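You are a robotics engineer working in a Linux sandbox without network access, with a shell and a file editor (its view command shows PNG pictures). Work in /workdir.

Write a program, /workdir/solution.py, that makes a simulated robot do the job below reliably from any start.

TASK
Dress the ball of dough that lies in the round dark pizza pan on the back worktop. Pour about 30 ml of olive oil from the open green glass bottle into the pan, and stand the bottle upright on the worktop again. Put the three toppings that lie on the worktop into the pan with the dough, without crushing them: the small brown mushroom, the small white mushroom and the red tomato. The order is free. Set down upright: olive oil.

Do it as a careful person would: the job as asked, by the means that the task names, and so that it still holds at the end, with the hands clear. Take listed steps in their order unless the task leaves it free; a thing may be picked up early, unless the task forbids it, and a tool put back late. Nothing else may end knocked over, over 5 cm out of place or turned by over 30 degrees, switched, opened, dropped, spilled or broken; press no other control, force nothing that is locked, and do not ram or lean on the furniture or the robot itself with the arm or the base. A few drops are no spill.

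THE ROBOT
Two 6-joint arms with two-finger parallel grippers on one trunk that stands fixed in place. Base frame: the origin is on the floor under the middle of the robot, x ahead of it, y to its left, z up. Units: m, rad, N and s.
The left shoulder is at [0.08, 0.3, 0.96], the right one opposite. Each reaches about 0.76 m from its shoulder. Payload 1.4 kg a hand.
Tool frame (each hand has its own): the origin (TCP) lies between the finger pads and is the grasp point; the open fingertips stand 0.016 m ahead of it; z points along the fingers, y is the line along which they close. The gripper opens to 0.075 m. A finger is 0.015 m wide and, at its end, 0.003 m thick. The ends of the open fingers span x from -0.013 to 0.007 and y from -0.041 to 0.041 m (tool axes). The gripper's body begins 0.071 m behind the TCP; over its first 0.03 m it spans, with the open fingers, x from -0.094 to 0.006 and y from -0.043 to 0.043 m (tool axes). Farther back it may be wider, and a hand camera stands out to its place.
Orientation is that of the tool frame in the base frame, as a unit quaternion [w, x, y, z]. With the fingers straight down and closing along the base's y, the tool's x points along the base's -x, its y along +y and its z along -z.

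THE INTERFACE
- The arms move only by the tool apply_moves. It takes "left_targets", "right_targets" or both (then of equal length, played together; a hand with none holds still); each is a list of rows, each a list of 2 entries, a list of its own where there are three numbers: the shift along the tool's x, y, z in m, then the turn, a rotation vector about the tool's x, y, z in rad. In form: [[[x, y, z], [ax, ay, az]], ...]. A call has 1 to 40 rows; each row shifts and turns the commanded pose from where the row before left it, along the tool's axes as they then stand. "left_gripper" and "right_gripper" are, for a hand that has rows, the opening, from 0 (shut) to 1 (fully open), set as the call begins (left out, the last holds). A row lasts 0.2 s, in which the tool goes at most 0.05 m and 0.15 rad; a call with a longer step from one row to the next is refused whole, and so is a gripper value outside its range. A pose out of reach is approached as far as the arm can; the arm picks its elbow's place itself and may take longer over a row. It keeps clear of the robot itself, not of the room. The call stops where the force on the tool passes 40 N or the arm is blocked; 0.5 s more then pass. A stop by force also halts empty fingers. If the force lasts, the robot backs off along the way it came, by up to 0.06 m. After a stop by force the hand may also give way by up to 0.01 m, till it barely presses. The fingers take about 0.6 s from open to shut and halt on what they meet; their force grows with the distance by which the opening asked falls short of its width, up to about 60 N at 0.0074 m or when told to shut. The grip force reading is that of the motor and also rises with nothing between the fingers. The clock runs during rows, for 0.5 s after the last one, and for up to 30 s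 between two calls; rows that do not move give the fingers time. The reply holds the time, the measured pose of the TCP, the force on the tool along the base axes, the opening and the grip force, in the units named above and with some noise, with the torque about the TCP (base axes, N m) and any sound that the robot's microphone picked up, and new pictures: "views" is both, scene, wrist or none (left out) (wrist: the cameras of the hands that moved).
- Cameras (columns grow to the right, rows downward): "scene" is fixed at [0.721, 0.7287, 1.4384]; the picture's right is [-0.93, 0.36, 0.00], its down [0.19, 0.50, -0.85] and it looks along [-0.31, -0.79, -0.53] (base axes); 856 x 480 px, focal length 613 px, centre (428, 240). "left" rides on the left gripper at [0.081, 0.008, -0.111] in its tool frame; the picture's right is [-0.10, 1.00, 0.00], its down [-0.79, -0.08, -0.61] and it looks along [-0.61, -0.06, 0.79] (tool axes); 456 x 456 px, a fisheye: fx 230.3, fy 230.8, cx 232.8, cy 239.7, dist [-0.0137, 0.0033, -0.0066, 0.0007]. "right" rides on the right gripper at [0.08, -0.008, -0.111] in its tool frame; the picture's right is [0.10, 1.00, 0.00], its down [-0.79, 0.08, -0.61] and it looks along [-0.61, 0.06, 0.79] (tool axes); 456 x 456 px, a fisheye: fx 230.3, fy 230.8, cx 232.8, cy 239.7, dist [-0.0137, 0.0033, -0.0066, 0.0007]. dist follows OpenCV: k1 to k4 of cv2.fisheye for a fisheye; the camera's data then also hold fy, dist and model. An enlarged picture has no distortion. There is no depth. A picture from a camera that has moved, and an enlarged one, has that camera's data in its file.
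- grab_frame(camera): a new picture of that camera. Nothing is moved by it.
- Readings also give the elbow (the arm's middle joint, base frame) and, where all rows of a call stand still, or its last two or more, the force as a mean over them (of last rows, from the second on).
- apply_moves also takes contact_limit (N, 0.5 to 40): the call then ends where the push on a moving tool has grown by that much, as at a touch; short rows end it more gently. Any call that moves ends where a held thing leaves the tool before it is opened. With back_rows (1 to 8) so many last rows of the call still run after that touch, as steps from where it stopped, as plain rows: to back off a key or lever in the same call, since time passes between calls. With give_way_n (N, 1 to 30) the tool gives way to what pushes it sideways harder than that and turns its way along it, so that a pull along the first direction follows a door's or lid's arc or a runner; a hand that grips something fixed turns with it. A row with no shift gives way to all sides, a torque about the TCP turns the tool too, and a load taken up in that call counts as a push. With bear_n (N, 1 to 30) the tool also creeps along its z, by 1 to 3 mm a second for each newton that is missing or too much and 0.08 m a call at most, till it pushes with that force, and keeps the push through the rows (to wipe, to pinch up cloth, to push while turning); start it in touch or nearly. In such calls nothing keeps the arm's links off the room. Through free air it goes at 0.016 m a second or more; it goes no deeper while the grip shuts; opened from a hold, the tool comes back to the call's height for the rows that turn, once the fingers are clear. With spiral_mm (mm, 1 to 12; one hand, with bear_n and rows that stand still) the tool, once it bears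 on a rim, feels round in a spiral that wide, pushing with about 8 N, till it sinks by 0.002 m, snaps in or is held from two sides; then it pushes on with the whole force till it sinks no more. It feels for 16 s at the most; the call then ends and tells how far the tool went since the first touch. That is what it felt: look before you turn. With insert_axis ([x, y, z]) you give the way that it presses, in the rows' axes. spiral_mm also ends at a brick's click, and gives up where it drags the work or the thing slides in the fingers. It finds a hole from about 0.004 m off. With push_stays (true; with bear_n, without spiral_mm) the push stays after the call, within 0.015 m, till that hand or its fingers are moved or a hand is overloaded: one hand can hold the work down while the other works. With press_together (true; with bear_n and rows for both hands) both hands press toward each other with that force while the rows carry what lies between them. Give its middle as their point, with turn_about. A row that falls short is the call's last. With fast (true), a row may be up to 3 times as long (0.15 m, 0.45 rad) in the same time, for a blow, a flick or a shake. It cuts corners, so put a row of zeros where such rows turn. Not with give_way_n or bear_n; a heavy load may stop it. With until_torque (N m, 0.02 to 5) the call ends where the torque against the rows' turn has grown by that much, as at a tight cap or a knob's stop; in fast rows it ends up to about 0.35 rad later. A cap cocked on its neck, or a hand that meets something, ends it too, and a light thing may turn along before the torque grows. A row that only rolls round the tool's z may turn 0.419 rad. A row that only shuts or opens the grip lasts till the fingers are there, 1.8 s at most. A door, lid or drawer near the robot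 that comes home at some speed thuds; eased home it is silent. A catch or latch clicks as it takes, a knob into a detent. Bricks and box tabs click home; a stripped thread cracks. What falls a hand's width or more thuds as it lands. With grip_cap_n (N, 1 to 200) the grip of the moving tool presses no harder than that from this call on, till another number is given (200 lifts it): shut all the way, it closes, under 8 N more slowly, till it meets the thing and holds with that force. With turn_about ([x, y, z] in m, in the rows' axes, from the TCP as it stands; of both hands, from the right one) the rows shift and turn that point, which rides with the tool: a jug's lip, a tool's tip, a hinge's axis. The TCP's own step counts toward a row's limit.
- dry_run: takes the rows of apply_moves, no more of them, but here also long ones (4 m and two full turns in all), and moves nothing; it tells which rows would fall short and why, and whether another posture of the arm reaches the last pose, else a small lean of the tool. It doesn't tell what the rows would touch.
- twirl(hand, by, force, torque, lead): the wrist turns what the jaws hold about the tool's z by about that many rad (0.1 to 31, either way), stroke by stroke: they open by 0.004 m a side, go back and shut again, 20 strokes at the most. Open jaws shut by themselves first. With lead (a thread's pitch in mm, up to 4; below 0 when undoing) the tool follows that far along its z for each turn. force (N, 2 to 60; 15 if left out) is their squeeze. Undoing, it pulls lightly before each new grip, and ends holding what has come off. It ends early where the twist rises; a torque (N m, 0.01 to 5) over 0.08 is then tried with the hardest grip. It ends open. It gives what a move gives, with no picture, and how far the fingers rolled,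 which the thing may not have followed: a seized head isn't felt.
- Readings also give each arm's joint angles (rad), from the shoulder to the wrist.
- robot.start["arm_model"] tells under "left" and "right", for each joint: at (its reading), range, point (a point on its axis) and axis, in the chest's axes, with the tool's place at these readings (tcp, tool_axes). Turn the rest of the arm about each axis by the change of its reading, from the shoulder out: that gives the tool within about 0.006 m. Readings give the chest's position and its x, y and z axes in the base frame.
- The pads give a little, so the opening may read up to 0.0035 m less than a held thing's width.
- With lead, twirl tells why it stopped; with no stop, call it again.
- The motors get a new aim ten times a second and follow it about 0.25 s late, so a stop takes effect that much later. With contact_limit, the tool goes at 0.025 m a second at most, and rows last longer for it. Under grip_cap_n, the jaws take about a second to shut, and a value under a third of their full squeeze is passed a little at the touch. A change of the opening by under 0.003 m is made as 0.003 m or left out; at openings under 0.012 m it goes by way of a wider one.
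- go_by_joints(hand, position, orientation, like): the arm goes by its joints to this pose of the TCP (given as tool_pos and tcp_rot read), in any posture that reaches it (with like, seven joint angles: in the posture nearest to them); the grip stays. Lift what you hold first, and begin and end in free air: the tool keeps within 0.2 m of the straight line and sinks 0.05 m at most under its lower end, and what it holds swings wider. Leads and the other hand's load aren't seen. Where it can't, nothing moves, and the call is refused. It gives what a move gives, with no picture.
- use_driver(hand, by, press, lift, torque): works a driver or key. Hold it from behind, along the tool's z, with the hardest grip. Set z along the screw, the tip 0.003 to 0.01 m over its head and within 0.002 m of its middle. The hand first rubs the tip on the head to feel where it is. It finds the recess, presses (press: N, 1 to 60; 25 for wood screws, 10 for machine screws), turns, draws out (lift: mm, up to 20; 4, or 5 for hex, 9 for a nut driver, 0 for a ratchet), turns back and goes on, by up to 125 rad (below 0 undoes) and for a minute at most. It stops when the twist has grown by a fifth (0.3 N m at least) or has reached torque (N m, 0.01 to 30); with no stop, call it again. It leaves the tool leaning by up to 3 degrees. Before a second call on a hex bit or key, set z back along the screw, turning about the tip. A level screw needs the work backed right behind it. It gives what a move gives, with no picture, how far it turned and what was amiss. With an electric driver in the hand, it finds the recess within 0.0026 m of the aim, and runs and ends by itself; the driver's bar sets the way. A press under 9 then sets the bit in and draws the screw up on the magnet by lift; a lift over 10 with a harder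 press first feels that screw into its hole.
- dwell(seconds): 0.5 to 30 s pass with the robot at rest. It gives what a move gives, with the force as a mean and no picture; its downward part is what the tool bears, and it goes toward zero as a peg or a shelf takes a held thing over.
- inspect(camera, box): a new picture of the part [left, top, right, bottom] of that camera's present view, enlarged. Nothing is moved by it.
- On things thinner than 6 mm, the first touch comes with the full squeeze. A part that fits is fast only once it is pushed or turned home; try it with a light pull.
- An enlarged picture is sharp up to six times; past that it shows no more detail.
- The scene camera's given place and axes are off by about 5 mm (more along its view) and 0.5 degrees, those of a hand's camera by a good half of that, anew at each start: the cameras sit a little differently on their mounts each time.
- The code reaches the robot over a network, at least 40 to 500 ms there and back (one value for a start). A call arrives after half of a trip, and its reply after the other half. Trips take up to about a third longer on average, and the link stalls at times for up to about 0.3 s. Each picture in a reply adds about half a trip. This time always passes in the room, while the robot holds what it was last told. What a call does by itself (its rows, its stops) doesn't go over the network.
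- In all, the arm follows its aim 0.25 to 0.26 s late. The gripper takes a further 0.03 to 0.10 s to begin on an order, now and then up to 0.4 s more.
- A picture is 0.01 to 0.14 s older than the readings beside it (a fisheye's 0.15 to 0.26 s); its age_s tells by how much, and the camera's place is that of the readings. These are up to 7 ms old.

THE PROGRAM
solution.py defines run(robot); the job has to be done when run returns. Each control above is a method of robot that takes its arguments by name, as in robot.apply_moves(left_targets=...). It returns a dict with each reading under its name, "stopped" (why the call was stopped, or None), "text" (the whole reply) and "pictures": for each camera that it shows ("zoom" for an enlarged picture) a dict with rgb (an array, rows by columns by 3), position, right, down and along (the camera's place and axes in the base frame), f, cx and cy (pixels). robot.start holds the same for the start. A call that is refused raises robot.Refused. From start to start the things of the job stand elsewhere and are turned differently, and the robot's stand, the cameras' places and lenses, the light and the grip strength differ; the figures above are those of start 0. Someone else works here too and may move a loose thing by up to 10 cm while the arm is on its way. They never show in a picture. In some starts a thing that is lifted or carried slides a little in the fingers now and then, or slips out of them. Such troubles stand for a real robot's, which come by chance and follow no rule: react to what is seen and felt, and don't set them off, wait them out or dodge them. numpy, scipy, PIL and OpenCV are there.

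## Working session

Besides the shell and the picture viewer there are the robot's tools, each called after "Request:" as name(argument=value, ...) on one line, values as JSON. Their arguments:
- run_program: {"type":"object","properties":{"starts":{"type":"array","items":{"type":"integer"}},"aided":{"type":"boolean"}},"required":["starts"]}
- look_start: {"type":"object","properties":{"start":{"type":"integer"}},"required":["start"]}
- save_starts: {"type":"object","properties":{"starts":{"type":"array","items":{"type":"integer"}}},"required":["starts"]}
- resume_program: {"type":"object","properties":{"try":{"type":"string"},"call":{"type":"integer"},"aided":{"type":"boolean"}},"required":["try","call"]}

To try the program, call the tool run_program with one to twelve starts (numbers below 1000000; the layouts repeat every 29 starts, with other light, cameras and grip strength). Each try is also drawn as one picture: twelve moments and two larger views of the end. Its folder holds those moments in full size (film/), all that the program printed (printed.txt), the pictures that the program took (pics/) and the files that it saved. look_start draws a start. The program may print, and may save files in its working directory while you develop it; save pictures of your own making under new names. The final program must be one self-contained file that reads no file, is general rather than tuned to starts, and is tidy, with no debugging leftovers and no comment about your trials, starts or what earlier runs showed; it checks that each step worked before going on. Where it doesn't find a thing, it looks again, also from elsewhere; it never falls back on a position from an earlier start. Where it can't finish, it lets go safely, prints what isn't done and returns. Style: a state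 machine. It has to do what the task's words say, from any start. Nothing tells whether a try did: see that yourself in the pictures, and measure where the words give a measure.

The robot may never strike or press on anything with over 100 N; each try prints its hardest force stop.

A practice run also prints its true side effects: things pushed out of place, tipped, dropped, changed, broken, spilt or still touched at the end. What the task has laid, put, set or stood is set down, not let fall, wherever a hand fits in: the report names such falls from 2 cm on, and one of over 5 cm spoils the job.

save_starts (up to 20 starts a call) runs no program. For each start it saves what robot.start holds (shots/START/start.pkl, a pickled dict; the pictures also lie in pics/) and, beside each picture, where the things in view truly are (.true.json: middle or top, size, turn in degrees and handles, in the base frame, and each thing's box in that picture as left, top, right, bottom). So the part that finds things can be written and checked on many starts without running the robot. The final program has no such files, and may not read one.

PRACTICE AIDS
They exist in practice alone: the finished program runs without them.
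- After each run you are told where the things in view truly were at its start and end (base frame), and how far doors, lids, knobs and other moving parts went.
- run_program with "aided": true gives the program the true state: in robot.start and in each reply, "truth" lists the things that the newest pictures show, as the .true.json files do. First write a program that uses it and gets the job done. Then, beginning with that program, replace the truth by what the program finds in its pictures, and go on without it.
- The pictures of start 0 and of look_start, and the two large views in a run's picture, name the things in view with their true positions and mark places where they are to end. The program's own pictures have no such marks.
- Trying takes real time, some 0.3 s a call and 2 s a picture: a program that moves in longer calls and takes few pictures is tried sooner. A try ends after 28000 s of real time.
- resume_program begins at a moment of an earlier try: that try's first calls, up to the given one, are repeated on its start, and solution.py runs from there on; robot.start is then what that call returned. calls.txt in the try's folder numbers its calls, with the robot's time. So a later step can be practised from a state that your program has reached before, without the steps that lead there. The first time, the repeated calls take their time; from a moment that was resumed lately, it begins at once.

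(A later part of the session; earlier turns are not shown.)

```bash
cd /workdir; cat src/c_arm.py
```

```text
# ------------------------------------------------------------------ the arms

JOINTS = [0, 1, 3, 4, 5, 6]  # the moving ones among the seven readings
STIFFNESS = np.array([80.0, 80.0, 80.0, 10.0, 10.0, 10.0])  # N m / rad
STRETCHED = rad(14)  # the elbow's angle when the arm is straight
CAMERA = np.array([0.081, 0.0, -0.111])
OPENING = 0.075


def mirrored(*balls):
    return [(x, side * y, z, radius) for x, y, z, radius in balls for side in (1, -1)]


# balls (x, y, z, radius) in the tool frame that cover the open fingers and the rest of the hand
FINGERS = np.array(mirrored((-0.003, 0.038, 0.009, 0.007), (-0.006, 0.036, -0.012, 0.010),
                            (-0.010, 0.034, -0.032, 0.014), (-0.014, 0.030, -0.056, 0.018),
                            (-0.045, 0.030, -0.058, 0.016)))
HAND = np.array(mirrored((-0.018, 0.022, -0.092, 0.027), (-0.070, 0.022, -0.092, 0.027), (0.088, 0.008, -0.120, 0.017))
                + [(0.015, 0, -0.125, 0.012), (0.05, 0, -0.123, 0.012), (-0.044, 0, -0.135, 0.033),
                   (-0.044, 0, -0.185, 0.035), (-0.044, 0, -0.24, 0.042), (-0.11, 0, -0.165, 0.042)])


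def gripping(width, *held):
    """Balls for the fingers when they are that far apart, and for what they hold."""
    fingers = FINGERS.copy()
    fingers[:, 1] -= np.sign(fingers[:, 1]) * (OPENING - min(width, OPENING)) / 2
    return np.vstack([fingers, *held])


class Arm:
    """One arm. Joint angles are true ones: the readings plus an offset that the pictures tell."""

    def __init__(self, name, start):
        model, chest = start["arm_model"][name], np.array(start["chest position"])
        self.name = name
        self.rest = np.array(model["at"])[JOINTS]
        self.limits = np.array(model["range"])[JOINTS].T + [[rad(3)], [-rad(3)]]
        self.limits[0, 1], self.limits[0, 2], self.limits[1, 2] = rad(-55), STRETCHED + rad(8), rad(155)
        self.points = np.array(model["point"])[JOINTS] + chest
        self.axes = unit(np.array(model["axis"])[JOINTS])
        self.cross = np.cross(np.eye(3), self.axes[:, None])
        self.tcp = np.array(model["tcp"]) + chest
        u, _, v = np.linalg.svd(np.array(model["tool_axes"]).T)
        self.tool = u @ v
        self.shoulder = self.points[0]
        self.side = np.sign(self.shoulder[1])
        self.offset = np.zeros(6)
        self.load, self.mass_at = 0.0, np.zeros(3)
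        self.holds, self.grip = None, FINGERS
        self.read(start)
        self.restart()
        self.home = self.solve([0.30, 0.28 * self.side, 1.13], attitude(-rad(10) * self.side, rad(60)))

    def read(self, reply):
        self.reading = np.array(reply[self.name + "_joint angles"])[JOINTS]
        self.width = reply[self.name + "_width"]

    def restart(self):
        """Takes the measured pose as the commanded one."""
        self.aim, self.trim, self.commanded = self.reading, np.zeros(6), self.reading

    @property
    def q(self):
        return self.aim + self.offset

    def chain(self, q):
        """The tool's position and axes and the joints' points and axes, for one or many postures."""
        angle = (q - self.rest)[..., None, None]
        turns = np.eye(3) + np.sin(angle) * self.cross + (1 - np.cos(angle)) * (self.cross @ self.cross)
        rotation, shift = np.broadcast_to(np.eye(3), turns.shape[:-3] + (3, 3)), 0.0
        points, axes = np.empty(q.shape + (3,)), np.empty(q.shape + (3,))
        for i in range(6):
            points[..., i, :], axes[..., i, :] = rotation @ self.points[i] + shift, rotation @ self.axes[i]
            rotation = rotation @ turns[..., i, :, :]
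            shift = points[..., i, :] - rotation @ self.points[i]
        return rotation @ self.tcp + shift, rotation @ self.tool, points, axes

    def pose(self, q=None):
        """The tool's pose in a posture; without one, where it has got to."""
        return self.chain(self.reading + self.offset if q is None else q)[:2]

    def correction(self, offset):
        """The rotation and shift from what is read to what is true."""
        (p0, r0), (p1, r1) = self.pose(self.reading), self.pose(self.reading + offset)
        return r1 @ r0.T, p1 - r1 @ r0.T @ p0

    def solve(self, position, rotation, seed=None):
        """The posture for a tool pose, or None."""
        q = self.rest.copy() if seed is None else seed.copy()
        for _ in range(25):
            p, r, points, axes = self.chain(q)
            error = np.r_[position - p, 0.2 * turn_vector(rotation @ r.T)]
            if error @ error < 2e-4 ** 2:
                return q
            jacobian = np.hstack([np.cross(axes, p - points), 0.2 * axes]).T
            step = np.linalg.solve(jacobian.T @ jacobian + 1e-4 * np.eye(6), jacobian.T @ error)
            before, q = q, np.clip(q + step * min(1, 0.5 / abs(step).max()), *(self.limits + self.offset))
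            if abs(q - before).max() < 2e-4:
                break
        return None

    def follow(self, poses, seed=None):
        """The postures for a sequence of tool poses, or None."""
        path = []
        for position, rotation in poses:
            seed = self.solve(position, rotation, seed)
            if seed is None:
                return None
            path.append(seed)
        return path

    def rise(self, q, height):
        """Postures straight up from q; the fingers lift toward the horizon where the reach demands it."""
        (position, rotation), path = self.pose(q), []
        for z in np.linspace(0, height, int(height / 0.035) + 2)[1:]:
            for tilt in [0.0] if self.holds == "bottle" else rad([0, 5, 10, 16, 24]):
                higher = self.solve(position + z * UP, rotation @ turn([0, -tilt, 0]), q)
                if higher is not None:
                    break
            else:
                break
            q, rotation = higher, rotation @ turn([0, -tilt, 0])
            path.append(q)
        return path

    def balls(self, q, grip):
        """Middles and radii of balls that cover the grip, the hand and the forearm, in this order."""
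        position, rotation, points, _ = self.chain(q)
        own = np.vstack([grip, HAND])
        share = np.linspace(0.2, 1, 5)[:, None]
        forearm = (1 - share) * points[..., 3:4, :] + share * points[..., 2:3, :]
        hand = position[..., None, :] + own[:, :3] @ np.swapaxes(rotation, -1, -2)
        return np.concatenate([hand, forearm], -2), np.r_[own[:, 3], [0.037] * len(share)]

    def sag(self, q):
        """How far the joints give for each newton that the hand carries."""
        position, rotation, points, axes = self.chain(q)
        return np.cross(axes, (position + rotation @ self.mass_at)[..., None, :] - points)[..., 2] / STIFFNESS

    def rows(self, path, speed, load, trim):
        """Rows that lead smoothly along the postures while load and trim change to the given ones."""
        aims = dense([self.aim] + [q - self.offset for q in path], least=8)
        share = np.linspace(0, 1, len(aims))[:, None]
        commands = aims + self.trim + share * (trim - self.trim)
        commands += self.sag(aims) * (self.load + share * (load - self.load))
        commands[0] = self.commanded
        positions, rotations = self.pose(commands)
        turns = [np.linalg.norm(turn_vector(a.T @ b)) for a, b in zip(rotations, rotations[1:])]
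        bend = np.clip(commands[1:, 2] - STRETCHED, 0.2, 1.0)
        lengths = np.max([np.linalg.norm(np.diff(positions, axis=0), axis=1) / 0.042, np.array(turns) / 0.12,
                          abs(np.diff(commands[:, 2])) / (0.16 * bend)], axis=0)
        along = np.r_[0, np.cumsum(lengths + 1e-9)]
        time = np.linspace(0, 1, int(1.5 * along[-1] / speed) + 2)[1:]
        commands = np.array([np.interp(time ** 2 * (3 - 2 * time) * along[-1], along, c) for c in commands.T]).T
        rows, (p0, r0) = [], self.pose(self.commanded)
        for p1, r1 in zip(*self.pose(commands)):
            rows.append([((p1 - p0) @ r0).tolist(), turn_vector(r0.T @ r1).tolist()])
            p0, r0 = p1, r1
        self.aim, self.load, self.trim, self.commanded = aims[-1], load, trim, commands[-1]
        return rows


def dense(path, least=1):
    """The postures of a path in joint space, with small steps between them."""
    legs = [np.linspace(a, b, max(int(abs(b - a).max() / 0.04) + 1, least // (len(path) - 1)) + 1)[1:]
            for a, b in zip(path, path[1:])]
    return np.vstack([path[0], *legs])
```

```bash
cd /workdir; cat src/d_map.py
```

```text
# ------------------------------------------------------------------ the map

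OFFSET_SPREAD = rad([1.5, 2.0, 2.0, 4.0, 3.0, 4.0])
OFFSET_DRIFT = rad([0.3, 0.4, 0.4, 0.8, 0.6, 0.8])  # over a long move


class Map:
    """Where the things are. One Kalman filter holds their places and the arms' joint offsets."""

    def __init__(self, arms):
        self.arms = arms
        self.slot = {arm.name: slice(6 * i, 6 * i + 6) for i, arm in enumerate(arms)}
        self.slot.update({name: slice(12 + 2 * i, 14 + 2 * i) for i, name in enumerate(THINGS)})
        self.state = np.zeros(22)
        self.covariance = np.diag(np.r_[OFFSET_SPREAD, OFFSET_SPREAD, np.ones(10)] ** 2)
        self.last_look = {arm.name: arm.reading for arm in arms}
        self.known, self.lost, self.posts = set(), set(), []
        self.pan_from_dough = None

    def place(self, name):
        return self.state[self.slot[name]].copy()

    @property
    def pan(self):
        return None if self.pan_from_dough is None else self.place("dough") + self.pan_from_dough

    @property
    def lying(self):
        return self.known - {arm.holds for arm in self.arms}

    def in_pan(self, place):
        return self.pan is not None and np.linalg.norm(place - self.pan) < FLOOR_RADIUS

    def middle(self, name, place=None):
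        place = self.place(name) if place is None else place
        ground = PAN_FLOOR if name == "dough" or self.in_pan(place) else WORKTOP
        return at_height(place, ground + (BOTTLE_MIDDLE if name == "bottle" else ROUND[name].middle))

    def put(self, name, place, spread):
        """Notes that a thing is now about there."""
        self.state, self.covariance = self.moved(name, place, spread)
        self.known.add(name)

    def moved(self, name, place, spread):
        state, covariance, slot = self.state.copy(), self.covariance.copy(), self.slot[name]
        covariance[slot], covariance[:, slot] = 0, 0
        state[slot], covariance[slot, slot] = place[:2], spread ** 2 * np.eye(2)
        return state, covariance

    def weigh(self, arm, picture, name, sighting, anew):
        """How surprising a sighting is, and the filter's state after it."""
        prior, covariance = self.moved(name, sighting.point(picture), 0.3) if anew else (self.state, self.covariance)
        state, slopes = prior, np.zeros((3, len(prior)))
        slopes[:2, self.slot[name]] = np.eye(2)
        for _ in range(3):
            middle = self.middle(name, state[self.slot[name]])
            if arm:
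                offset = state[self.slot[arm.name]]
                picture.correct(*arm.correction(offset))
                points, axes = arm.chain(arm.reading + offset)[2:]
                slopes[:, self.slot[arm.name]] = np.cross(middle - points, axes).T
            view = sighting.point(picture) - picture.position
            along = np.outer(view, view)
            across = sighting.across if arm else sighting.across + 0.012
            noise = sighting.along ** 2 * along + across ** 2 * (view @ view * np.eye(3) - along)
            miss = sighting.point(picture) - middle + slopes @ (state - prior)
            weight = np.linalg.inv(slopes @ covariance @ slopes.T + noise + 0.0015 ** 2 * np.eye(3))
            gain = covariance @ slopes.T @ weight
            state = prior + gain @ miss
        return miss @ weight @ miss, state, covariance - gain @ slopes @ covariance

    def take(self, arm, picture, name, sightings, anew):
        """Takes the sighting that best fits the thing in its known place, or anew in another one."""
        options = []
        for sighting in sightings if anew or name in self.known else []:
            surprise, state, covariance = self.weigh(arm, picture, name, sighting, anew)
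            if surprise < 20 and not anew or surprise < 10 and self.could_be(name, sighting, state[self.slot[name]]):
                options.append((30 * sighting.quality - surprise, state, covariance))
        if options:
            _, self.state, self.covariance = best_of(options)
            self.known.add(name)
            for each in self.arms:
                each.offset = self.state[self.slot[each.name]]
        if arm:
            picture.correct(*arm.correction(arm.offset))
        return bool(options)

    def could_be(self, name, sighting, place):
        """Whether a sighting in a new place may be believed."""
        if name in self.known - self.lost and (sighting.along > 0.1 or np.linalg.norm(place - self.place(name)) > 0.14):
            return False
        free = all(np.linalg.norm(place - self.place(other)) > 0.03 for other in self.lying - self.lost - {name})
        return free and in_work_area(place) and sighting.quality > 0.68

    def absorb(self, pictures):
        """Updates the map from pictures by arm (None: the scene camera) and returns the round things seen."""
        drift, found, seen = np.r_[np.zeros(12), np.full(10, 0.0007)], [], set()
        for arm, picture in pictures.items():
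            if arm:
                travel = np.linalg.norm(arm.reading - self.last_look[arm.name])
                drift[self.slot[arm.name]] = OFFSET_DRIFT * np.clip(travel, 0.15, 1)
                self.last_look[arm.name] = arm.reading
            for name in ROUND:
                if all(each.holds != name for each in self.arms):
                    sightings = find_round(picture, name, self.middle(name) if name in self.known else None)
                    if sightings:
                        found.append((arm, picture, name, sightings))
        self.covariance = self.covariance + np.diag(drift ** 2)
        found.sort(key=lambda each: min(sighting.along for sighting in each[3]))
        for elsewhere in (False, True):
            waiting, found = found, []
            for arm, picture, name, sightings in waiting:
                if self.take(arm, picture, name, sightings, anew=elsewhere and name not in seen):
                    seen.add(name)
                else:
                    found.append((arm, picture, name, sightings))
        return seen

    def absorb_bottle(self, arm, picture):
        """Updates the bottle's place, if the picture shows it upright."""
        if arm:
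            picture.correct(*arm.correction(arm.offset))
        near = "bottle" in self.known - self.lost
        low, high = (self.place("bottle") - 0.13, self.place("bottle") + 0.13) if near else WORK_AREA
        sighting = find_bottle(picture, low, high)
        return sighting is not None and any(self.take(arm, picture, "bottle", [sighting], anew) for anew in (False, True))

    def absorb_pan(self, pictures):
        """Finds the pan's rim round the dough, which counts as lying in the middle unless it clearly does not."""
        quality, middle = best_of([measure_pan(picture, self.place("dough")) for picture in pictures])
        if quality > 0.35:
            aside = middle - self.place("dough")
            self.pan_from_dough = aside if np.linalg.norm(aside) > 0.02 and quality > 0.45 else np.zeros(2)
        return quality > 0.35

    def obstacles(self, without):
        """Upright cylinders (x, y, radius, top) round all that stands on the worktop."""
        cylinders = [(*post, 0.028, WORKTOP + 0.15) for post in self.posts]
        for name in self.lying - {without}:
            x, y, z = self.middle(name)
            if name == "bottle":
                cylinders += [(x, y, 0.031, WORKTOP + 0.15), (x, y, 0.017, WORKTOP + BOTTLE_HEIGHT)]
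            else:
                thing = ROUND[name]
                top = z - thing.middle + thing.top
                cylinders += [(x, y, thing.radius, (z + top) / 2), (x, y, 0.8 * thing.radius, top)]
        return np.array(cylinders).reshape(-1, 4)

    def clearance(self, arm, postures, grip=None, without=None):
        """The least gap between the arm and anything else, in each posture."""
        grip = arm.grip if grip is None else grip
        middles, radii = arm.balls(np.asarray(postures), grip)
        cylinders = self.obstacles(without)
        beside = np.linalg.norm(middles[..., None, :2] - cylinders[:, :2], axis=-1) - cylinders[:, 2]
        above = middles[..., 2:] - cylinders[:, 3]
        if self.pan is not None:
            from_wall = abs(np.linalg.norm(middles[..., None, :2] - self.pan, axis=-1) - PAN_RADIUS + 0.005) - 0.006
            beside, above = np.dstack([beside, from_wall]), np.dstack([above, middles[..., 2:] - PAN_RIM])
        gaps = np.hypot(np.maximum(beside, 0), np.maximum(above, 0)) + np.minimum(np.maximum(beside, above), 0)
        # the fingers and what they hold are meant to come close to the worktop
        ground = middles[..., 2:] - WORKTOP + 0.025 * (np.arange(len(radii)) < len(grip))[:, None]
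        other = self.arms[arm is self.arms[0]]
        other_middles, other_radii = other.balls(other.q, other.grip)
        apart = np.linalg.norm(middles[..., None, :] - other_middles, axis=-1) - other_radii - 0.01
        return (np.dstack([gaps, ground, apart]).min(-1) - radii).min(-1)


# ------------------------------------------------------------------ planning

ROOMY = 0.03
STANDOFFS = (0.09, 0.045, 0.0)
LIFT = 0.055
SPOT_BEARINGS = {"white": rad(-70), "tomato": rad(-160), "brown": rad(100)}


def lifted(position, rotation, height=LIFT):
    """A pose above the given one, drawn back a little to spare a stretched arm."""
    return position + height * (UP - 0.25 * at_height(rotation[:, 2], 0.0)), rotation


def backed(position, rotation, distance):
    return position - distance * rotation[:, 2], rotation


def awkwardness(arm, swing):
    """Turning the hand aside counts more where the wrist then swings out over the cluttered ends of the worktop."""
    return abs(swing) * (2.5 if swing * arm.side < 0 else 1)


def strain(path):
    """A nearly straight arm is to be avoided: it is slow, and its force readings are poor."""
    return 0.03 * max(rad(55) - min(q[2] for q in path), 0)


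def best_of(options):
    return max(options, key=lambda option: option[0], default=None)


def plan_route(world, arm, goal):
    """Postures that lead to goal with room to spare, over things if need be."""
    def options():
        yield [goal]
        for height in (0.04, 0.09, 0.15, 0.22):
            up, down = arm.rise(arm.q, height), arm.rise(goal, height)[::-1]
            yield up + [goal]
            yield down + [goal]
            yield up + down + [goal]
            if arm.holds != "bottle":
                yield up + [arm.home] + down + [goal]

    rated = []
    for path in options():
        postures = dense([arm.q] + path)
        gaps, positions = world.clearance(arm, postures), arm.pose(postures)[0]
        wanted = np.minimum(*(gaps[end] + 0.2 * np.linalg.norm(positions - positions[end], axis=1) for end in (0, -1)))
        rated.append(((gaps - np.minimum(wanted, ROOMY)).min(), gaps.min() - min(gaps[0], 0.006), path))
        if rated[-1][0] > -0.003:
            return path
    _, spare, path = best_of(rated)
    if spare < -0.003:
        raise Trouble("there is no free way")
    return path


def plan_spot(world, arm, name, pitch, held):
    """The score and tool pose for setting down a topping, held at that point of the tool, beside the dough."""
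    thing, options = ROUND[name], []
    grip = gripping(2 * thing.radius + 0.012)
    others = [other for other in world.known & set(ROUND) if other != name]
    for angle in rad(np.arange(0, 360, 15)):
        spot = at_height(world.pan + 0.1 * heading(angle)[:2], PAN_FLOOR + thing.middle)
        room = min(np.linalg.norm(spot[:2] - world.place(other)) - ROUND[other].radius - thing.radius
                   + 0.015 * (other == "dough") for other in others)
        for swing in rad([0, 20, -20]) if room > 0.015 else []:
            rotation = attitude(bearing(spot - arm.shoulder) + swing, pitch)
            pose = spot - rotation @ held, rotation
            path = arm.follow([lifted(*pose), pose, backed(*pose, 0.05)])
            if path is not None:
                gap = min(world.clearance(arm, dense(path), grip, without=name).min(), 0.018)
                options.append((gap + 0.5 * min(room - ROOMY, 0) - 0.004 * abs(swing) - strain(path)
                                + 0.002 * (np.cos(angle - SPOT_BEARINGS[name]) - 1), pose))
    return best_of(options)


def topping_grasp_pose(world, name, rotation):
    """At full stretch, where the fingers lie low, they take the thing nearer to their tips."""
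    return backed(world.middle(name), rotation, 0.006 if -rotation[2, 2] < np.sin(rad(38)) else 0.0)


def plan_topping_grasp(world, name):
    """The arm and tool axes with which a topping is best taken and set down again."""
    middle, options = world.middle(name), []
    for arm in sorted(world.arms, key=lambda arm: np.linalg.norm(middle - arm.shoulder)):
        for pitch in rad([58, 51, 66, 45, 40, 36, 33]):
            grasps = []
            for swing in rad([0, 15, -15, 30, -30, 45, -45, 60, -60]):
                pose = topping_grasp_pose(world, name, attitude(bearing(middle - arm.shoulder) + swing, pitch))
                path = arm.follow([backed(*pose, STANDOFFS[0]), pose, lifted(*pose)])
                if path is not None:
                    gap = min(world.clearance(arm, dense(path), FINGERS, without=name).min(), 0.025)
                    if gap > 0.003:
                        grasps.append((gap - 0.004 * awkwardness(arm, swing) - strain(path), pose[1]))
            if grasps:
                score, rotation = best_of(grasps)
                spot = plan_spot(world, arm, name, pitch, np.zeros(3))
                options.append((score + (spot[0] if spot else -0.01) - 0.006 * abs(pitch - rad(55)), arm, rotation))
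                if options[-1][0] > 0.038:
                    return arm, rotation
        if options and best_of(options)[0] > 0.02:
            break
    if not options:
        raise Trouble(f"the {ROUND[name].label} cannot be reached")
    return best_of(options)[1:]


def bottle_grasp_pose(world, rotation, height):
    return at_height(world.place("bottle") + 0.008 * unit(rotation[:2, 2]), WORKTOP + height), rotation


def plan_bottle_grasp(world, arm):
    """The tool axes and the height for taking the bottle from the side."""
    options = []
    for height, pitch, dislike in ((0.095, rad(21), 0.0), (0.102, rad(24), 0.002), (0.110, rad(27), 0.005)):
        for swing in rad([0, 12, -12, 24, -24, 36, -36]):
            rotation = attitude(bearing(world.middle("bottle") - arm.shoulder) + swing, pitch)
            pose = bottle_grasp_pose(world, rotation, height)
            path = arm.follow([backed(*pose, STANDOFFS[0]), pose, lifted(*pose)])
            if path is not None:
                gap = min(world.clearance(arm, dense(path), FINGERS, without="bottle").min(), 0.025)
                if gap > 0.003:
                    options.append((gap - dislike - 0.01 * awkwardness(arm, swing), rotation, height))
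    if not options:
        raise Trouble("the bottle cannot be reached")
    return best_of(options)[1:]


def plan_pour_spot(world, arm):
    """Where the oil is to land: on the pan's floor near the robot, well clear of the dough and the wall."""
    angles = rad(180 + arm.side * np.array([50, 35, 65, 20, 5, -10]))
    spots = world.pan + 0.098 * heading(angles)[:, :2]
    return spots[np.argmax(np.minimum(np.linalg.norm(spots - world.place("dough"), axis=1), 0.09))]


def plan_pour(world, arm, spot, foot, axis):
    """Postures that roll the held bottle, a step at a time, from upright until its mouth is low over the spot."""
    mouth, grasp_pitch, options = foot + BOTTLE_HEIGHT * axis, np.arctan2(-axis[2], -axis[0]), []
    rolls = rad(np.r_[0:78:8, 78:102:0.8])
    for low_pitch, swing in [(rad(pitch), rad(swing)) for pitch in (5, 14) for swing in (15, 5, 25, -5, 35)]:
        yaw, poses = bearing(at_height(spot, 0.0) - arm.shoulder) + arm.side * swing, []
        for roll in rolls:
            pitch = np.interp(roll, rad([0, 64]), [grasp_pitch, low_pitch])
            rotation = attitude(yaw, pitch, arm.side * roll)
            rising = (rotation @ axis)[2]
            height = WORKTOP + 0.08 + BOTTLE_HEIGHT * max(rising, 0) + 0.031 * np.sqrt(1 - min(rising ** 2, 1))
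            short = 0.08 * max(1 - roll / rad(56), 0) * heading(yaw + arm.side * rad(70))
            poses.append((at_height(spot, height) + short - rotation @ mouth, rotation))
        path = arm.follow(poses, arm.q)
        if path is not None:
            options.append((min(world.clearance(arm, path).min(), 0.025) - 0.001 * len(options), path))
            if options[-1][0] > 0.015:
                break
    if not options or best_of(options)[0] < 0.0:
        raise Trouble("there is no room to pour")
    return best_of(options)[1]


def plan_stand(world, arm, wish, pose_at):
    """The free place for the bottle nearest to wish; pose_at gives the tool's pose for a place of its foot."""
    options = []
    for shift in [(0, 0)] + [distance * heading(angle)[:2] for distance in (0.02, 0.04, 0.07, 0.1)
                             for angle in rad([-90, 90, -45, 45, 0])]:
        stand = wish + np.r_[shift, 0]
        pose = pose_at(stand)
        path = arm.follow([lifted(*pose), pose, backed(*pose, 0.06)], arm.q)
        if path is not None and np.linalg.norm(stand[:2] - world.pan) > PAN_RADIUS + 0.033:
            gap = min(world.clearance(arm, dense(path[:2])).min(), world.clearance(arm, dense(path[1:]), FINGERS).min())
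            if gap > 0.002:
                return stand
            options.append((gap, stand))
    return best_of(options)[1] if options else wish


def plan_view(world, arm, target, views):
    """The first posture with room to spare in which the camera sees target from (yaw, elevation, distance)."""
    for yaw, elevation, distance in views:
        rotation = attitude(yaw + arm.side * rad(12), elevation + rad(5))
        eye = target - distance * attitude(yaw, elevation)[:, 2]
        q = arm.solve(eye - rotation @ CAMERA, rotation)
        if q is not None and world.clearance(arm, [q])[0] > ROOMY:
            return q
    raise Trouble("there is no place to look from")
```

```bash
cd /workdir; head -c 29000 src/e_job.py
```

```text
# ------------------------------------------------------------------ the robot

STILL = [[0.0, 0.0, 0.0], [0.0, 0.0, 0.0]]


class Body:
    """Moves the arms and takes pictures."""

    def __init__(self, robot):
        self.robot = robot
        self.arms = Arm("left", robot.start), Arm("right", robot.start)
        self.world = Map(self.arms)
        self.time = 0.0

    def note(self, reply):
        self.time = reply["time_s"]
        for arm in self.arms:
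            arm.read(reply)

    def play(self, arm, rows, **options):
        for first in range(0, len(rows), 40):
            try:
                reply = self.robot.apply_moves(**{arm.name + "_targets": rows[first:first + 40]}, **options)
            except self.robot.Refused as refusal:
                arm.restart()
                raise Trouble(f"a move was refused: {refusal}")
            self.note(reply)
            if reply["stopped"] or "out of reach" in reply["text"]:
                arm.restart()
                raise Trouble(reply["stopped"] or f"the {arm.name} hand fell short")

    def move(self, arm, path, speed=1.0, load=None, trim=None):
        load, trim = arm.load if load is None else load, arm.trim if trim is None else trim
        self.play(arm, arm.rows(path, speed, load, trim) + [STILL])

    def straight(self, arm, pose, **options):
        """Moves the tool to a pose near by in a straight line."""
        start = arm.pose(arm.q)[0]
        path = arm.follow([((start + pose[0]) / 2, pose[1]), pose], arm.q)
        if path is None:
            raise Trouble(f"the {arm.name} hand cannot get there")
        self.move(arm, path, **options)

    def travel(self, arm, goal, **options):
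        self.move(arm, plan_route(self.world, arm, goal), trim=np.zeros(6), **options)

    def travel_to(self, arm, pose, **options):
        goal = arm.solve(*pose)
        if goal is None:
            raise Trouble(f"the {arm.name} hand cannot get there")
        self.travel(arm, goal, **options)

    def go_home(self, *arms):
        for arm in arms:
            if abs(arm.q - arm.home).max() > 0.15:
                self.travel(arm, arm.home)

    def withdraw(self, arm, distance):
        """Draws the open hand back along its fingers, as far as it can up to distance."""
        pose = arm.pose(arm.q)
        for way in np.arange(distance, 0.02, -0.015):
            path = arm.follow([backed(*pose, way / 2), backed(*pose, way)], arm.q)
            if path is not None:
                return self.move(arm, path, speed=0.5)

    def settle(self, arm, tolerance, tries=3):
        """Makes up for what the soft joints fall short by."""
        for _ in range(tries):
            self.come_to_rest(arm)
            (p0, r0), (p1, r1) = arm.pose(), arm.pose(arm.q)
            if max(np.linalg.norm(p1 - p0), 0.1 * np.linalg.norm(turn_vector(r0.T @ r1))) < tolerance:
                return
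            self.move(arm, [arm.q], trim=arm.trim + np.clip(0.7 * (arm.aim - arm.reading), -0.03, 0.03))

    def fingers(self, arm, width, force=200, rows=3):
        self.play(arm, [STILL] * rows, grip_cap_n=force, **{arm.name + "_gripper": float(min(width / OPENING, 1))})

    def wait(self, seconds):
        self.note(self.robot.dwell(seconds=seconds))

    def come_to_rest(self, arm):
        for _ in range(4):
            before = arm.reading
            self.wait(0.5)
            if abs(arm.reading - before).max() < 0.004:
                return

    def picture(self, arm):
        """A picture from an arm's camera, or without an arm from the scene camera."""
        if not arm:
            return Picture(self.robot.grab_frame(camera="scene")["pictures"]["scene"])
        self.come_to_rest(arm)
        picture = Picture(self.robot.grab_frame(camera=arm.name)["pictures"][arm.name])
        picture.correct(*arm.correction(arm.offset))
        return picture

    def look(self, arm):
        """A new picture, with which the map is updated, and the round things that it shows."""
        picture = self.picture(arm)
        return picture, self.world.absorb({arm: picture})

    def enlarged(self, arm, box):
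        picture = Picture(self.robot.inspect(camera=arm.name, box=box)["pictures"]["zoom"])
        picture.correct(*arm.correction(arm.offset))
        return picture


# ------------------------------------------------------------------ the state machine

# (x, y outward, z, yaw outward, pitch) of further places to look from, high over everything
LOOKOUTS = [(0.33, 0.12, 1.13, rad(25), rad(62)), (0.47, 0.18, 1.12, rad(-10), rad(78)),
            (0.30, 0.38, 1.12, rad(-35), rad(55))]


class Job:
    """Each state is a method that does one step, checks it and returns the next state."""
    TRIES, TROUBLES = 6, 25

    def __init__(self, robot):
        self.body = Body(robot)
        self.world = self.body.world
        self.pourer, self.watcher = self.body.arms
        self.arm = self.target = None
        self.tries = dict.fromkeys(["bottle", *TOPPINGS], 0)
        self.setbacks = 0  # troubles since the thing in the hand was taken
        self.missing, self.checked = {*THINGS, "pan"}, False
        self.oil, self.oil_done = 0.0, False

    def run(self):
        state, troubles = self.raise_hands, 0
        while state:
            try:
                state = state()
            except Trouble as trouble:
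                print(f"{state.__name__}: {trouble}")
                troubles += 1
                holding = self.arm is not None and self.arm.holds
                state = self.recover if troubles < self.TROUBLES or holding else None
        self.report()

    # ---- looking and choosing

    def raise_hands(self):
        for arm in self.body.arms:
            self.body.move(arm, arm.rise(arm.q, max(1.12 - arm.pose()[0][2], 0.01)) + [arm.home], speed=0.8)
        return self.survey

    def survey(self):
        """Finds everything afresh, with the hands at home."""
        body, world = self.body, self.world
        body.go_home(*body.arms)
        pictures = {arm: body.picture(arm) for arm in (*body.arms, None)}
        self.missing = {*THINGS, "pan"}
        self.take_stock(pictures)
        world.posts = [post for post in find_brown_posts(pictures.values())
                       if all(np.linalg.norm(post - world.place(name)) > 0.045 for name in world.known)]
        if self.missing or any(self.tries.get(name, 0) > 2 for name in world.lost):
            return self.search
        world.lost.clear()
        return self.choose

    def take_stock(self, pictures):
        world = self.world
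        self.missing -= world.absorb(pictures)
        for arm, picture in pictures.items():
            if world.absorb_bottle(arm, picture):
                self.missing.discard("bottle")
        if "dough" not in self.missing and world.absorb_pan(pictures.values()):
            self.missing.discard("pan")

    def search(self):
        """Looks from elsewhere for what is missing."""
        body, world = self.body, self.world
        world.lost |= self.missing
        for x, y, z, yaw, pitch in LOOKOUTS:
            for arm in body.arms:
                body.travel_to(arm, (np.array([x, y * arm.side, z]), attitude(yaw * arm.side, pitch)))
                self.take_stock({arm: body.picture(arm), None: body.picture(None)})
                body.go_home(arm)
            if not self.missing:
                break
        world.lost &= self.missing
        return self.choose

    def undone(self):
        placed = [name for name in self.world.known if self.world.in_pan(self.world.place(name))]
        return ["bottle"] * (not self.oil_done) + [name for name in TOPPINGS if name not in placed]

    def choose(self):
        """Picks the next thing to handle; when none is left, everything is looked over once more."""
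        for name in self.undone():
            if self.tries[name] < self.TRIES and not self.missing & {name, "pan"}:
                self.target, self.checked = name, False
                self.tries[name] += 1
                return self.watch_pan if name == "bottle" else self.take_topping
        if self.checked:
            return None
        self.checked = True
        return self.survey

    def approach(self, arm, grasp_pose, find):
        """Brings the open hand to the target in stages, looking at each; False if the target has been moved."""
        body, world = self.body, self.world
        self.arm, self.setbacks, planned = arm, 0, world.place(self.target)
        body.travel_to(arm, backed(*grasp_pose(), STANDOFFS[0]))
        for standoff in STANDOFFS[1:] + (None,):
            if not find():
                world.lost.add(self.target)
                raise Trouble(f"the {label(self.target)} is not where it was")
            if np.linalg.norm(world.place(self.target) - planned) > 0.025:
                body.withdraw(arm, 0.05)
                return False
            if standoff is not None or np.linalg.norm(grasp_pose()[0] - arm.pose()[0]) > 0.004:
                body.straight(arm, backed(*grasp_pose(), standoff or 0.0), speed=0.5)
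                body.settle(arm, 0.003)
        return True

    # ---- the oil

    def watch_pan(self):
        """Brings the free hand's camera to where it sees the oil land."""
        body, world, arm = self.body, self.world, self.watcher
        self.spot = plan_pour_spot(world, self.pourer)
        views = [(-arm.side * rad(yaw), rad(elevation), distance) for elevation in (48, 42)
                 for distance in (0.36, 0.32) for yaw in (68, 56, 80, 44)]
        body.travel(arm, plan_view(world, arm, at_height(self.spot, PAN_FLOOR), views))
        return self.carry_bottle if self.pourer.holds else self.take_bottle

    def take_bottle(self):
        body, world, arm = self.body, self.world, self.pourer
        rotation, height = plan_bottle_grasp(world, arm)

        def find():
            between_fingers = np.linalg.norm(arm.pose()[0][:2] - world.place("bottle")) < 0.02
            return world.absorb_bottle(arm, body.look(arm)[0]) or between_fingers

        if not self.approach(arm, lambda: bottle_grasp_pose(world, rotation, height), find):
            return self.choose
        body.fingers(arm, 0, rows=5)
        if not 0.054 < arm.width < 0.066:
            raise Trouble("the fingers did not close on the bottle")
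        position, rotation = arm.pose()
        self.stand, self.stand_yaw = at_height(world.place("bottle"), WORKTOP), bearing(rotation[:, 2])
        self.stand_trim, self.tilts = arm.trim, []
        self.hold_bottle((self.stand - position) @ rotation * [1, 0, 1], UP @ rotation)
        body.straight(arm, (position + 0.012 * UP, rotation), speed=0.25, load=BOTTLE_WEIGHT)
        body.straight(arm, lifted(position, rotation, 0.07), speed=0.3)
        self.check_bottle()
        return self.carry_bottle

    def hold_bottle(self, foot, axis):
        """Notes how the bottle sits in the tool frame."""
        arm, self.foot, self.axis = self.pourer, foot, axis
        heights = np.array([0.018, 0.05, 0.08, 0.11, 0.135, 0.165, 0.187])
        balls = np.c_[foot + heights[:, None] * axis, np.interp(heights, *BOTTLE.T) + 0.002]
        arm.holds, arm.grip, arm.mass_at = "bottle", gripping(arm.width, balls), foot + BOTTLE_MASS_HEIGHT * axis
        self.least_width = arm.width - 0.006

    def check_bottle(self):
        """Makes sure that the bottle is still held, and follows it if it has slid."""
        arm = self.pourer
        picture, _ = self.body.look(arm)
        if arm.width < self.least_width:
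            raise Trouble("the bottle has slipped")
        position, rotation = arm.pose()
        foot, axis, quality = measure_bottle(picture, position + rotation @ self.foot, rotation @ self.axis,
                                             0.008, 0.05, up_to=0.085)
        foot, axis = (foot - position) @ rotation, axis @ rotation
        self.measured = foot, axis, quality
        if quality > 0.5 and np.linalg.norm(foot - self.foot) > 0.007:
            self.hold_bottle(foot, axis)

    def tilt(self, q):
        return np.arccos(np.clip((self.pourer.pose(q)[1] @ self.axis)[2], -1, 1))

    def pan_in_place(self):
        """Looks whether the pan still stands where the pour was aimed."""
        picture, seen = self.body.look(self.watcher)
        if "dough" not in seen:
            raise Trouble("the pan is not in sight")
        floor = at_height(self.world.pan, PAN_FLOOR) + PAN_RADIUS * heading(np.linspace(0, 2 * np.pi, 24))
        pixels = np.clip(picture.project(floor), 0, picture.size - 1)
        self.box = [int(n) for n in (*pixels.min(0), *pixels.max(0))]
        return np.linalg.norm(plan_pour_spot(self.world, self.pourer) - self.spot) < 0.015

    def carry_bottle(self):
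        """Takes the bottle over the pan and tips it as far as is sure to bring no oil."""
        body, world, arm = self.body, self.world, self.pourer
        if not self.pan_in_place():
            return self.watch_pan
        body.travel(arm, plan_pour(world, arm, self.spot, self.foot, self.axis)[0], speed=0.5)
        body.settle(arm, 0.008)
        self.check_bottle()
        if not self.pan_in_place():
            return self.watch_pan
        self.tilts = plan_pour(world, arm, self.spot, self.foot, self.axis)
        body.move(arm, [q for q in self.tilts if self.tilt(q) < DRY_TILT], speed=0.6)
        body.settle(arm, 0.008)
        if not self.pan_in_place():
            raise Trouble("the pan has been moved")
        return self.start_flow

    def measure_oil(self):
        view = self.body.enlarged(self.watcher, self.box)
        if self.pourer.width < self.least_width:
            raise Trouble("the bottle has slipped")
        self.oil = self.puddle.volume(view)
        return view

    def start_flow(self):
        """Tips the bottle in small steps until oil runs into the pan."""
        body, arm, dry = self.body, self.pourer, self.oil < 0.2
        views = [body.enlarged(self.watcher, self.box)] * 2
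        before = 0.0 if dry else self.puddle.volume(views[0]) + 0.3
        for q in self.tilts:
            if self.tilt(q) >= DRY_TILT:
                if dry:
                    self.puddle = Puddle(self.world.pan, self.spot, views[-2])
                body.move(arm, [q])
                views.append(self.measure_oil())
                if self.oil > before + 0.2:
                    return self.dose
        self.tries["bottle"] = self.TRIES
        raise Trouble("no oil came")

    def roll(self, angle):
        """Tips the bottle farther, or back, by the last joint alone."""
        arm = self.pourer
        q = arm.q - arm.side * angle * np.eye(6)[5]
        if abs(q[5] - arm.offset[5]) > arm.limits[1, 5] or self.tilt(q) > rad(105):
            raise Trouble("the bottle cannot be tipped any farther")
        self.body.move(arm, [q])

    def dose(self):
        """Keeps a thin stream going, stops short, lets the puddle spread, and tops it up if need be."""
        body = self.body
        for _ in range(4):
            rate = 0.5
            while self.oil + 1 + 3 * rate < OIL_WANTED:
                before, began = self.oil, body.time
                self.roll(rad(0.25) if rate < np.clip((OIL_WANTED - self.oil) / 10, 0.45, 1.2) else 0.0)
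                self.measure_oil()
                rate = max(self.oil - before, 0) / (body.time - began)
            self.roll(rad(-7))
            body.wait(8)
            self.measure_oil()
            if self.oil > OIL_WANTED - 2.6:
                break
            self.roll(rad(7))
        return self.right_bottle

    def right_bottle(self):
        """Rights the bottle over the pan, the way it was tipped."""
        arm = self.pourer
        self.oil_done = self.oil > 0.8 * OIL_WANTED
        path = [q for q in self.tilts[::-1] if self.tilt(q) < self.tilt(arm.q) - rad(4)]
        if path:
            self.body.move(arm, path, speed=0.6)
        self.tilts = []
        self.check_bottle()
        return self.stand_bottle

    def stand_bottle(self):
        """Carries the bottle back and sets it down where it stood, or beside that place if it is taken."""
        body, world, arm = self.body, self.world, self.pourer

        def pose_at(foot):
            rotation = attitude(self.stand_yaw, np.arctan2(-self.axis[2], -self.axis[0]))
            return foot - rotation @ self.foot, rotation

        for _ in range(3):
            stand = plan_stand(world, arm, self.stand, pose_at)
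            body.travel_to(arm, lifted(*pose_at(stand), 0.06), speed=0.5)
            body.settle(arm, 0.006)
            self.check_bottle()
            if np.linalg.norm(plan_stand(world, arm, stand, pose_at) - stand) < 0.01:
                break
        body.straight(arm, pose_at(stand + 0.015 * UP), speed=0.4)
        body.settle(arm, 0.004)
        body.straight(arm, pose_at(stand - 0.002 * UP), speed=0.2, load=0.0, trim=self.stand_trim)
        self.stand = stand
        return self.release_bottle

    def release_bottle(self):
        body, world, arm = self.body, self.world, self.pourer
        arm.holds, arm.grip = None, FINGERS
        world.put("bottle", self.stand, 0.01)
        body.fingers(arm, arm.width + 0.006)
        body.fingers(arm, OPENING)
        body.withdraw(arm, STANDOFFS[0])
        if not world.absorb_bottle(arm, body.look(arm)[0]):
            world.lost.add("bottle")
            return self.survey
        body.go_home(*body.arms)
        return self.choose

    # ---- the toppings

    def take_topping(self):
        body, world, name = self.body, self.world, self.target
        arm, rotation = plan_topping_grasp(world, name)
        body.go_home(body.arms[arm is body.arms[0]])
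        if not self.approach(arm, lambda: topping_grasp_pose(world, name, rotation), lambda: name in body.look(arm)[1]):
            return self.choose
        body.fingers(arm, 0, force=SOFT_GRIP, rows=7)
        if not ROUND[name].radius < arm.width < 0.071:
            raise Trouble(f"the fingers did not close on the {label(name)}")
        position, rotation = arm.pose()
        self.origin, self.grasp_axes, self.least_width = world.middle(name), rotation, 0.5 * arm.width
        self.hold_topping((self.origin - position) @ rotation)
        body.straight(arm, lifted(position, rotation), speed=0.4)
        self.check_topping()
        return self.place_topping

    def hold_topping(self, held):
        """Notes where the topping's middle sits in the tool frame."""
        arm, self.held = self.arm, held * [1, 0, 1]
        arm.holds, arm.grip = self.target, gripping(arm.width, np.r_[self.held, ROUND[self.target].radius])

    def check_topping(self):
        """Makes sure that the topping is still held, and follows it if it has slid."""
        arm, thing = self.arm, ROUND[self.target]
        picture, _ = self.body.look(arm)
        if arm.width < self.least_width:
            raise Trouble(f"the {thing.label} has slipped")
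        position, rotation = arm.pose()
        view = position + rotation @ self.held - picture.position
        sighting = measure_round(picture, self.target, unit(view), thing.radius / np.linalg.norm(view), held=True)
        self.measured = sighting and (sighting.point(picture) - position) @ rotation
        if sighting is not None:
            held = (sighting.point(picture) - position) @ rotation
            if 0.005 < np.linalg.norm(held - self.held) < 0.025:
                self.hold_topping(held)

    def place_topping(self):
        """Carries the topping to a free spot beside the dough and sets it down there."""
        body, world, arm, name = self.body, self.world, self.arm, self.target
        pitch = np.arcsin(-self.grasp_axes[2, 2])
        spots = [(plan_spot(world, arm, name, pitch + lean, self.held), lean) for lean in rad([0, -7, 7, -14, 14])]
        spot = best_of([(spot[0] - 0.04 * abs(lean), spot[1]) for spot, lean in spots if spot])
        if spot is None:
            raise Trouble("there is no room in the pan")
        (position, rotation), pan = spot[1], world.pan
        middle = position + rotation @ self.held
        body.travel_to(arm, lifted(position, rotation), speed=0.6)
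        self.check_topping()
        if np.linalg.norm(world.pan - pan) > 0.02:
            return self.place_topping
        return self.set_down(middle + at_height(world.pan - pan, 0.0), rotation)

    def return_topping(self):
        """Puts a topping that cannot be brought into the pan back where it lay."""
        self.body.travel_to(self.arm, lifted(self.origin - self.grasp_axes @ self.held, self.grasp_axes), speed=0.5)
        return self.set_down(self.origin, self.grasp_axes)

    def set_down(self, middle, rotation):
        body, arm = self.body, self.arm
        body.straight(arm, (middle + 0.014 * UP - rotation @ self.held, rotation), speed=0.4)
        body.settle(arm, 0.003)
        self.check_topping()
        body.straight(arm, (middle + 0.001 * UP - rotation @ self.held, rotation), speed=0.3)
        body.settle(arm, 0.004, tries=2)
        arm.holds, arm.grip = None, gripping(arm.width + 0.014)
        self.world.put(self.target, middle, 0.01)
        body.fingers(arm, arm.width + 0.014, force=SOFT_GRIP, rows=4)
        body.withdraw(arm, 0.08)
        body.fingers(arm, OPENING, rows=1)
        arm.grip = FINGERS
        return self.choose if self.target in body.look(arm)[1] else self.survey

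    # ---- when something has gone wrong

    def recover(self):
        """Sets down what is still held, frees the hand, and has everything looked at again."""
        body, arm = self.body, self.arm
        if arm is None:
            return self.survey
        body.come_to_rest(arm)
        self.setbacks += 1
        position, rotation = arm.pose()
        if arm.holds and self.setbacks < 5:
            if arm.holds != "bottle" and arm.width > self.least_width:
                return self.place_topping if self.setbacks < 3 else self.return_topping
            if arm.holds == "bottle" and arm.width > self.least_width:
                return self.right_bottle
            if arm.holds == "bottle" and arm.width > 0.02 and position[2] > WORKTOP + BOTTLE_HEIGHT:
                self.hold_bottle(-0.18 * self.axis, self.axis)  # it hangs by its neck
                return self.right_bottle
        if arm.holds:
            self.world.put(arm.holds, position, 0.03)
            self.world.lost.add(arm.holds)
        arm.holds, arm.grip, arm.load, self.arm = None, FINGERS, 0.0, None
        body.fingers(arm, OPENING)
        body.withdraw(arm, STANDOFFS[0])
        return self.survey

    def report(self):
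        faults = [f"the {label(name)} is not in the pan" for name in self.undone() if name != "bottle"]
        faults += [f"only about {self.oil:.0f} ml of oil is poured"] * (not self.oil_done)
        faults += [f"the {label(name)} was not seen in order at the end" for name in sorted(self.missing)]
        print("Not done: " + "; ".join(faults) if faults else f"Done, with about {self.oil:.0f} ml of oil.")


def run(robot):
    Job(robot).run()
```

```bash
cd /workdir; tail -c +29001 src/e_job.py; cat dev/hook.py dev/x2.py
```

```text
# ================= development hook (not part of the final program)
import pickle, time as _time, traceback
np.set_printoptions(precision=4, suppress=True, linewidth=200)
def _truth(r):
    T={}
    for t in r.get('truth',[]):
        n=t['name']
        if n=='mushroom': n='mush'+str(sum(k.startswith('mush') for k in T))
        n={'dough ball':'dough','olive oil bottle':'bottle','pizza pan':'pan','pepper mill':'mill'}.get(n,n)
        if 'centre' in t and (n in('dough','bottle','pan','mill','tomato') or n.startswith('mush')): T[n]=t
    return T
class _Rec:
    def __init__(s,robot):
        s.r=robot;s.start=robot.start;s.Refused=robot.Refused;s.log=[('start',{},robot.start,{})];s.job=None;s.state=''
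    def __getattr__(s,name):
        def f(**kw):
            r=getattr(s.r,name)(**kw);j=s.job
            note=dict(state=s.state,target=j.target,x=j.world.state.copy(),known=set(j.world.known),pan=j.world.pan,
                      arms={a.name:(a.aim,a.trim,a.commanded,a.load,a.holds) for a in j.body.arms},measured=getattr(j,'measured',None),held=getattr(j,'held',None),foot=getattr(j,'foot',None),axis=getattr(j,'axis',None),spot=getattr(j,'spot',None),oil=j.oil,posts=list(j.world.posts))
            s.log.append((name,kw,r,note));return r
        return f
def _dev(robot):
    rec=_Rec(robot);job=Job(rec);rec.job=job
    for n in ('raise_hands survey search right_bottle return_topping choose watch_pan take_bottle carry_bottle start_flow dose stand_bottle release_bottle take_topping place_topping recover').split():
        if not hasattr(job,n): continue
        def wrap(fn,n=n):
            def g():
                rec.state=n;return fn()
            g.__name__=n;return g
        setattr(job,n,wrap(getattr(job,n)))
    return rec,job
def run(robot):
    rec,job=_dev(robot)
    if 'DEV' in globals(): DEV(rec,job)
    try: job.run()
    finally: pickle.dump(rec.log,open('log.pkl','wb'))
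def DEV(rec,job):
    body=job.body;chk=job.check_bottle;rel=job.release_bottle
    def zoom_bottle():
        a=job.pourer;p=rec.log[-1][2]['pictures'].get('left')
        if p is None: return
        p=Picture(p);p.correct(*a.correction(a.offset));pos,rot=a.pose()
        if a.holds: foot,axis=pos+rot@job.foot,rot@job.axis
        else: foot,axis=at_height(job.world.place('bottle'),WORKTOP),UP
        px=np.clip(p.project(bottle_outline(p.position,foot-.008*axis,axis,.10)[0]),12,443)
        rec.inspect(camera='left',box=[int(v) for v in (*(px.min(0)-10),*(px.max(0)+10))])
    def check():
        chk()
        if rec.state in('carry_bottle','right_bottle'): zoom_bottle()
    job.check_bottle=check
    ab=job.world.absorb_bottle;cnt={'take_bottle':0}
    def absorb(arm,pic):
        ok=ab(arm,pic)
        if rec.state=='release_bottle' or rec.state=='take_bottle' and np.linalg.norm(arm.pose()[0][:2]-job.world.place('bottle'))>.06:
            zoom_bottle()
            if rec.state=='release_bottle' and hasattr(job,'box'): rec.inspect(camera='right',box=job.box)
        return ok
    job.world.absorb_bottle=absorb
```

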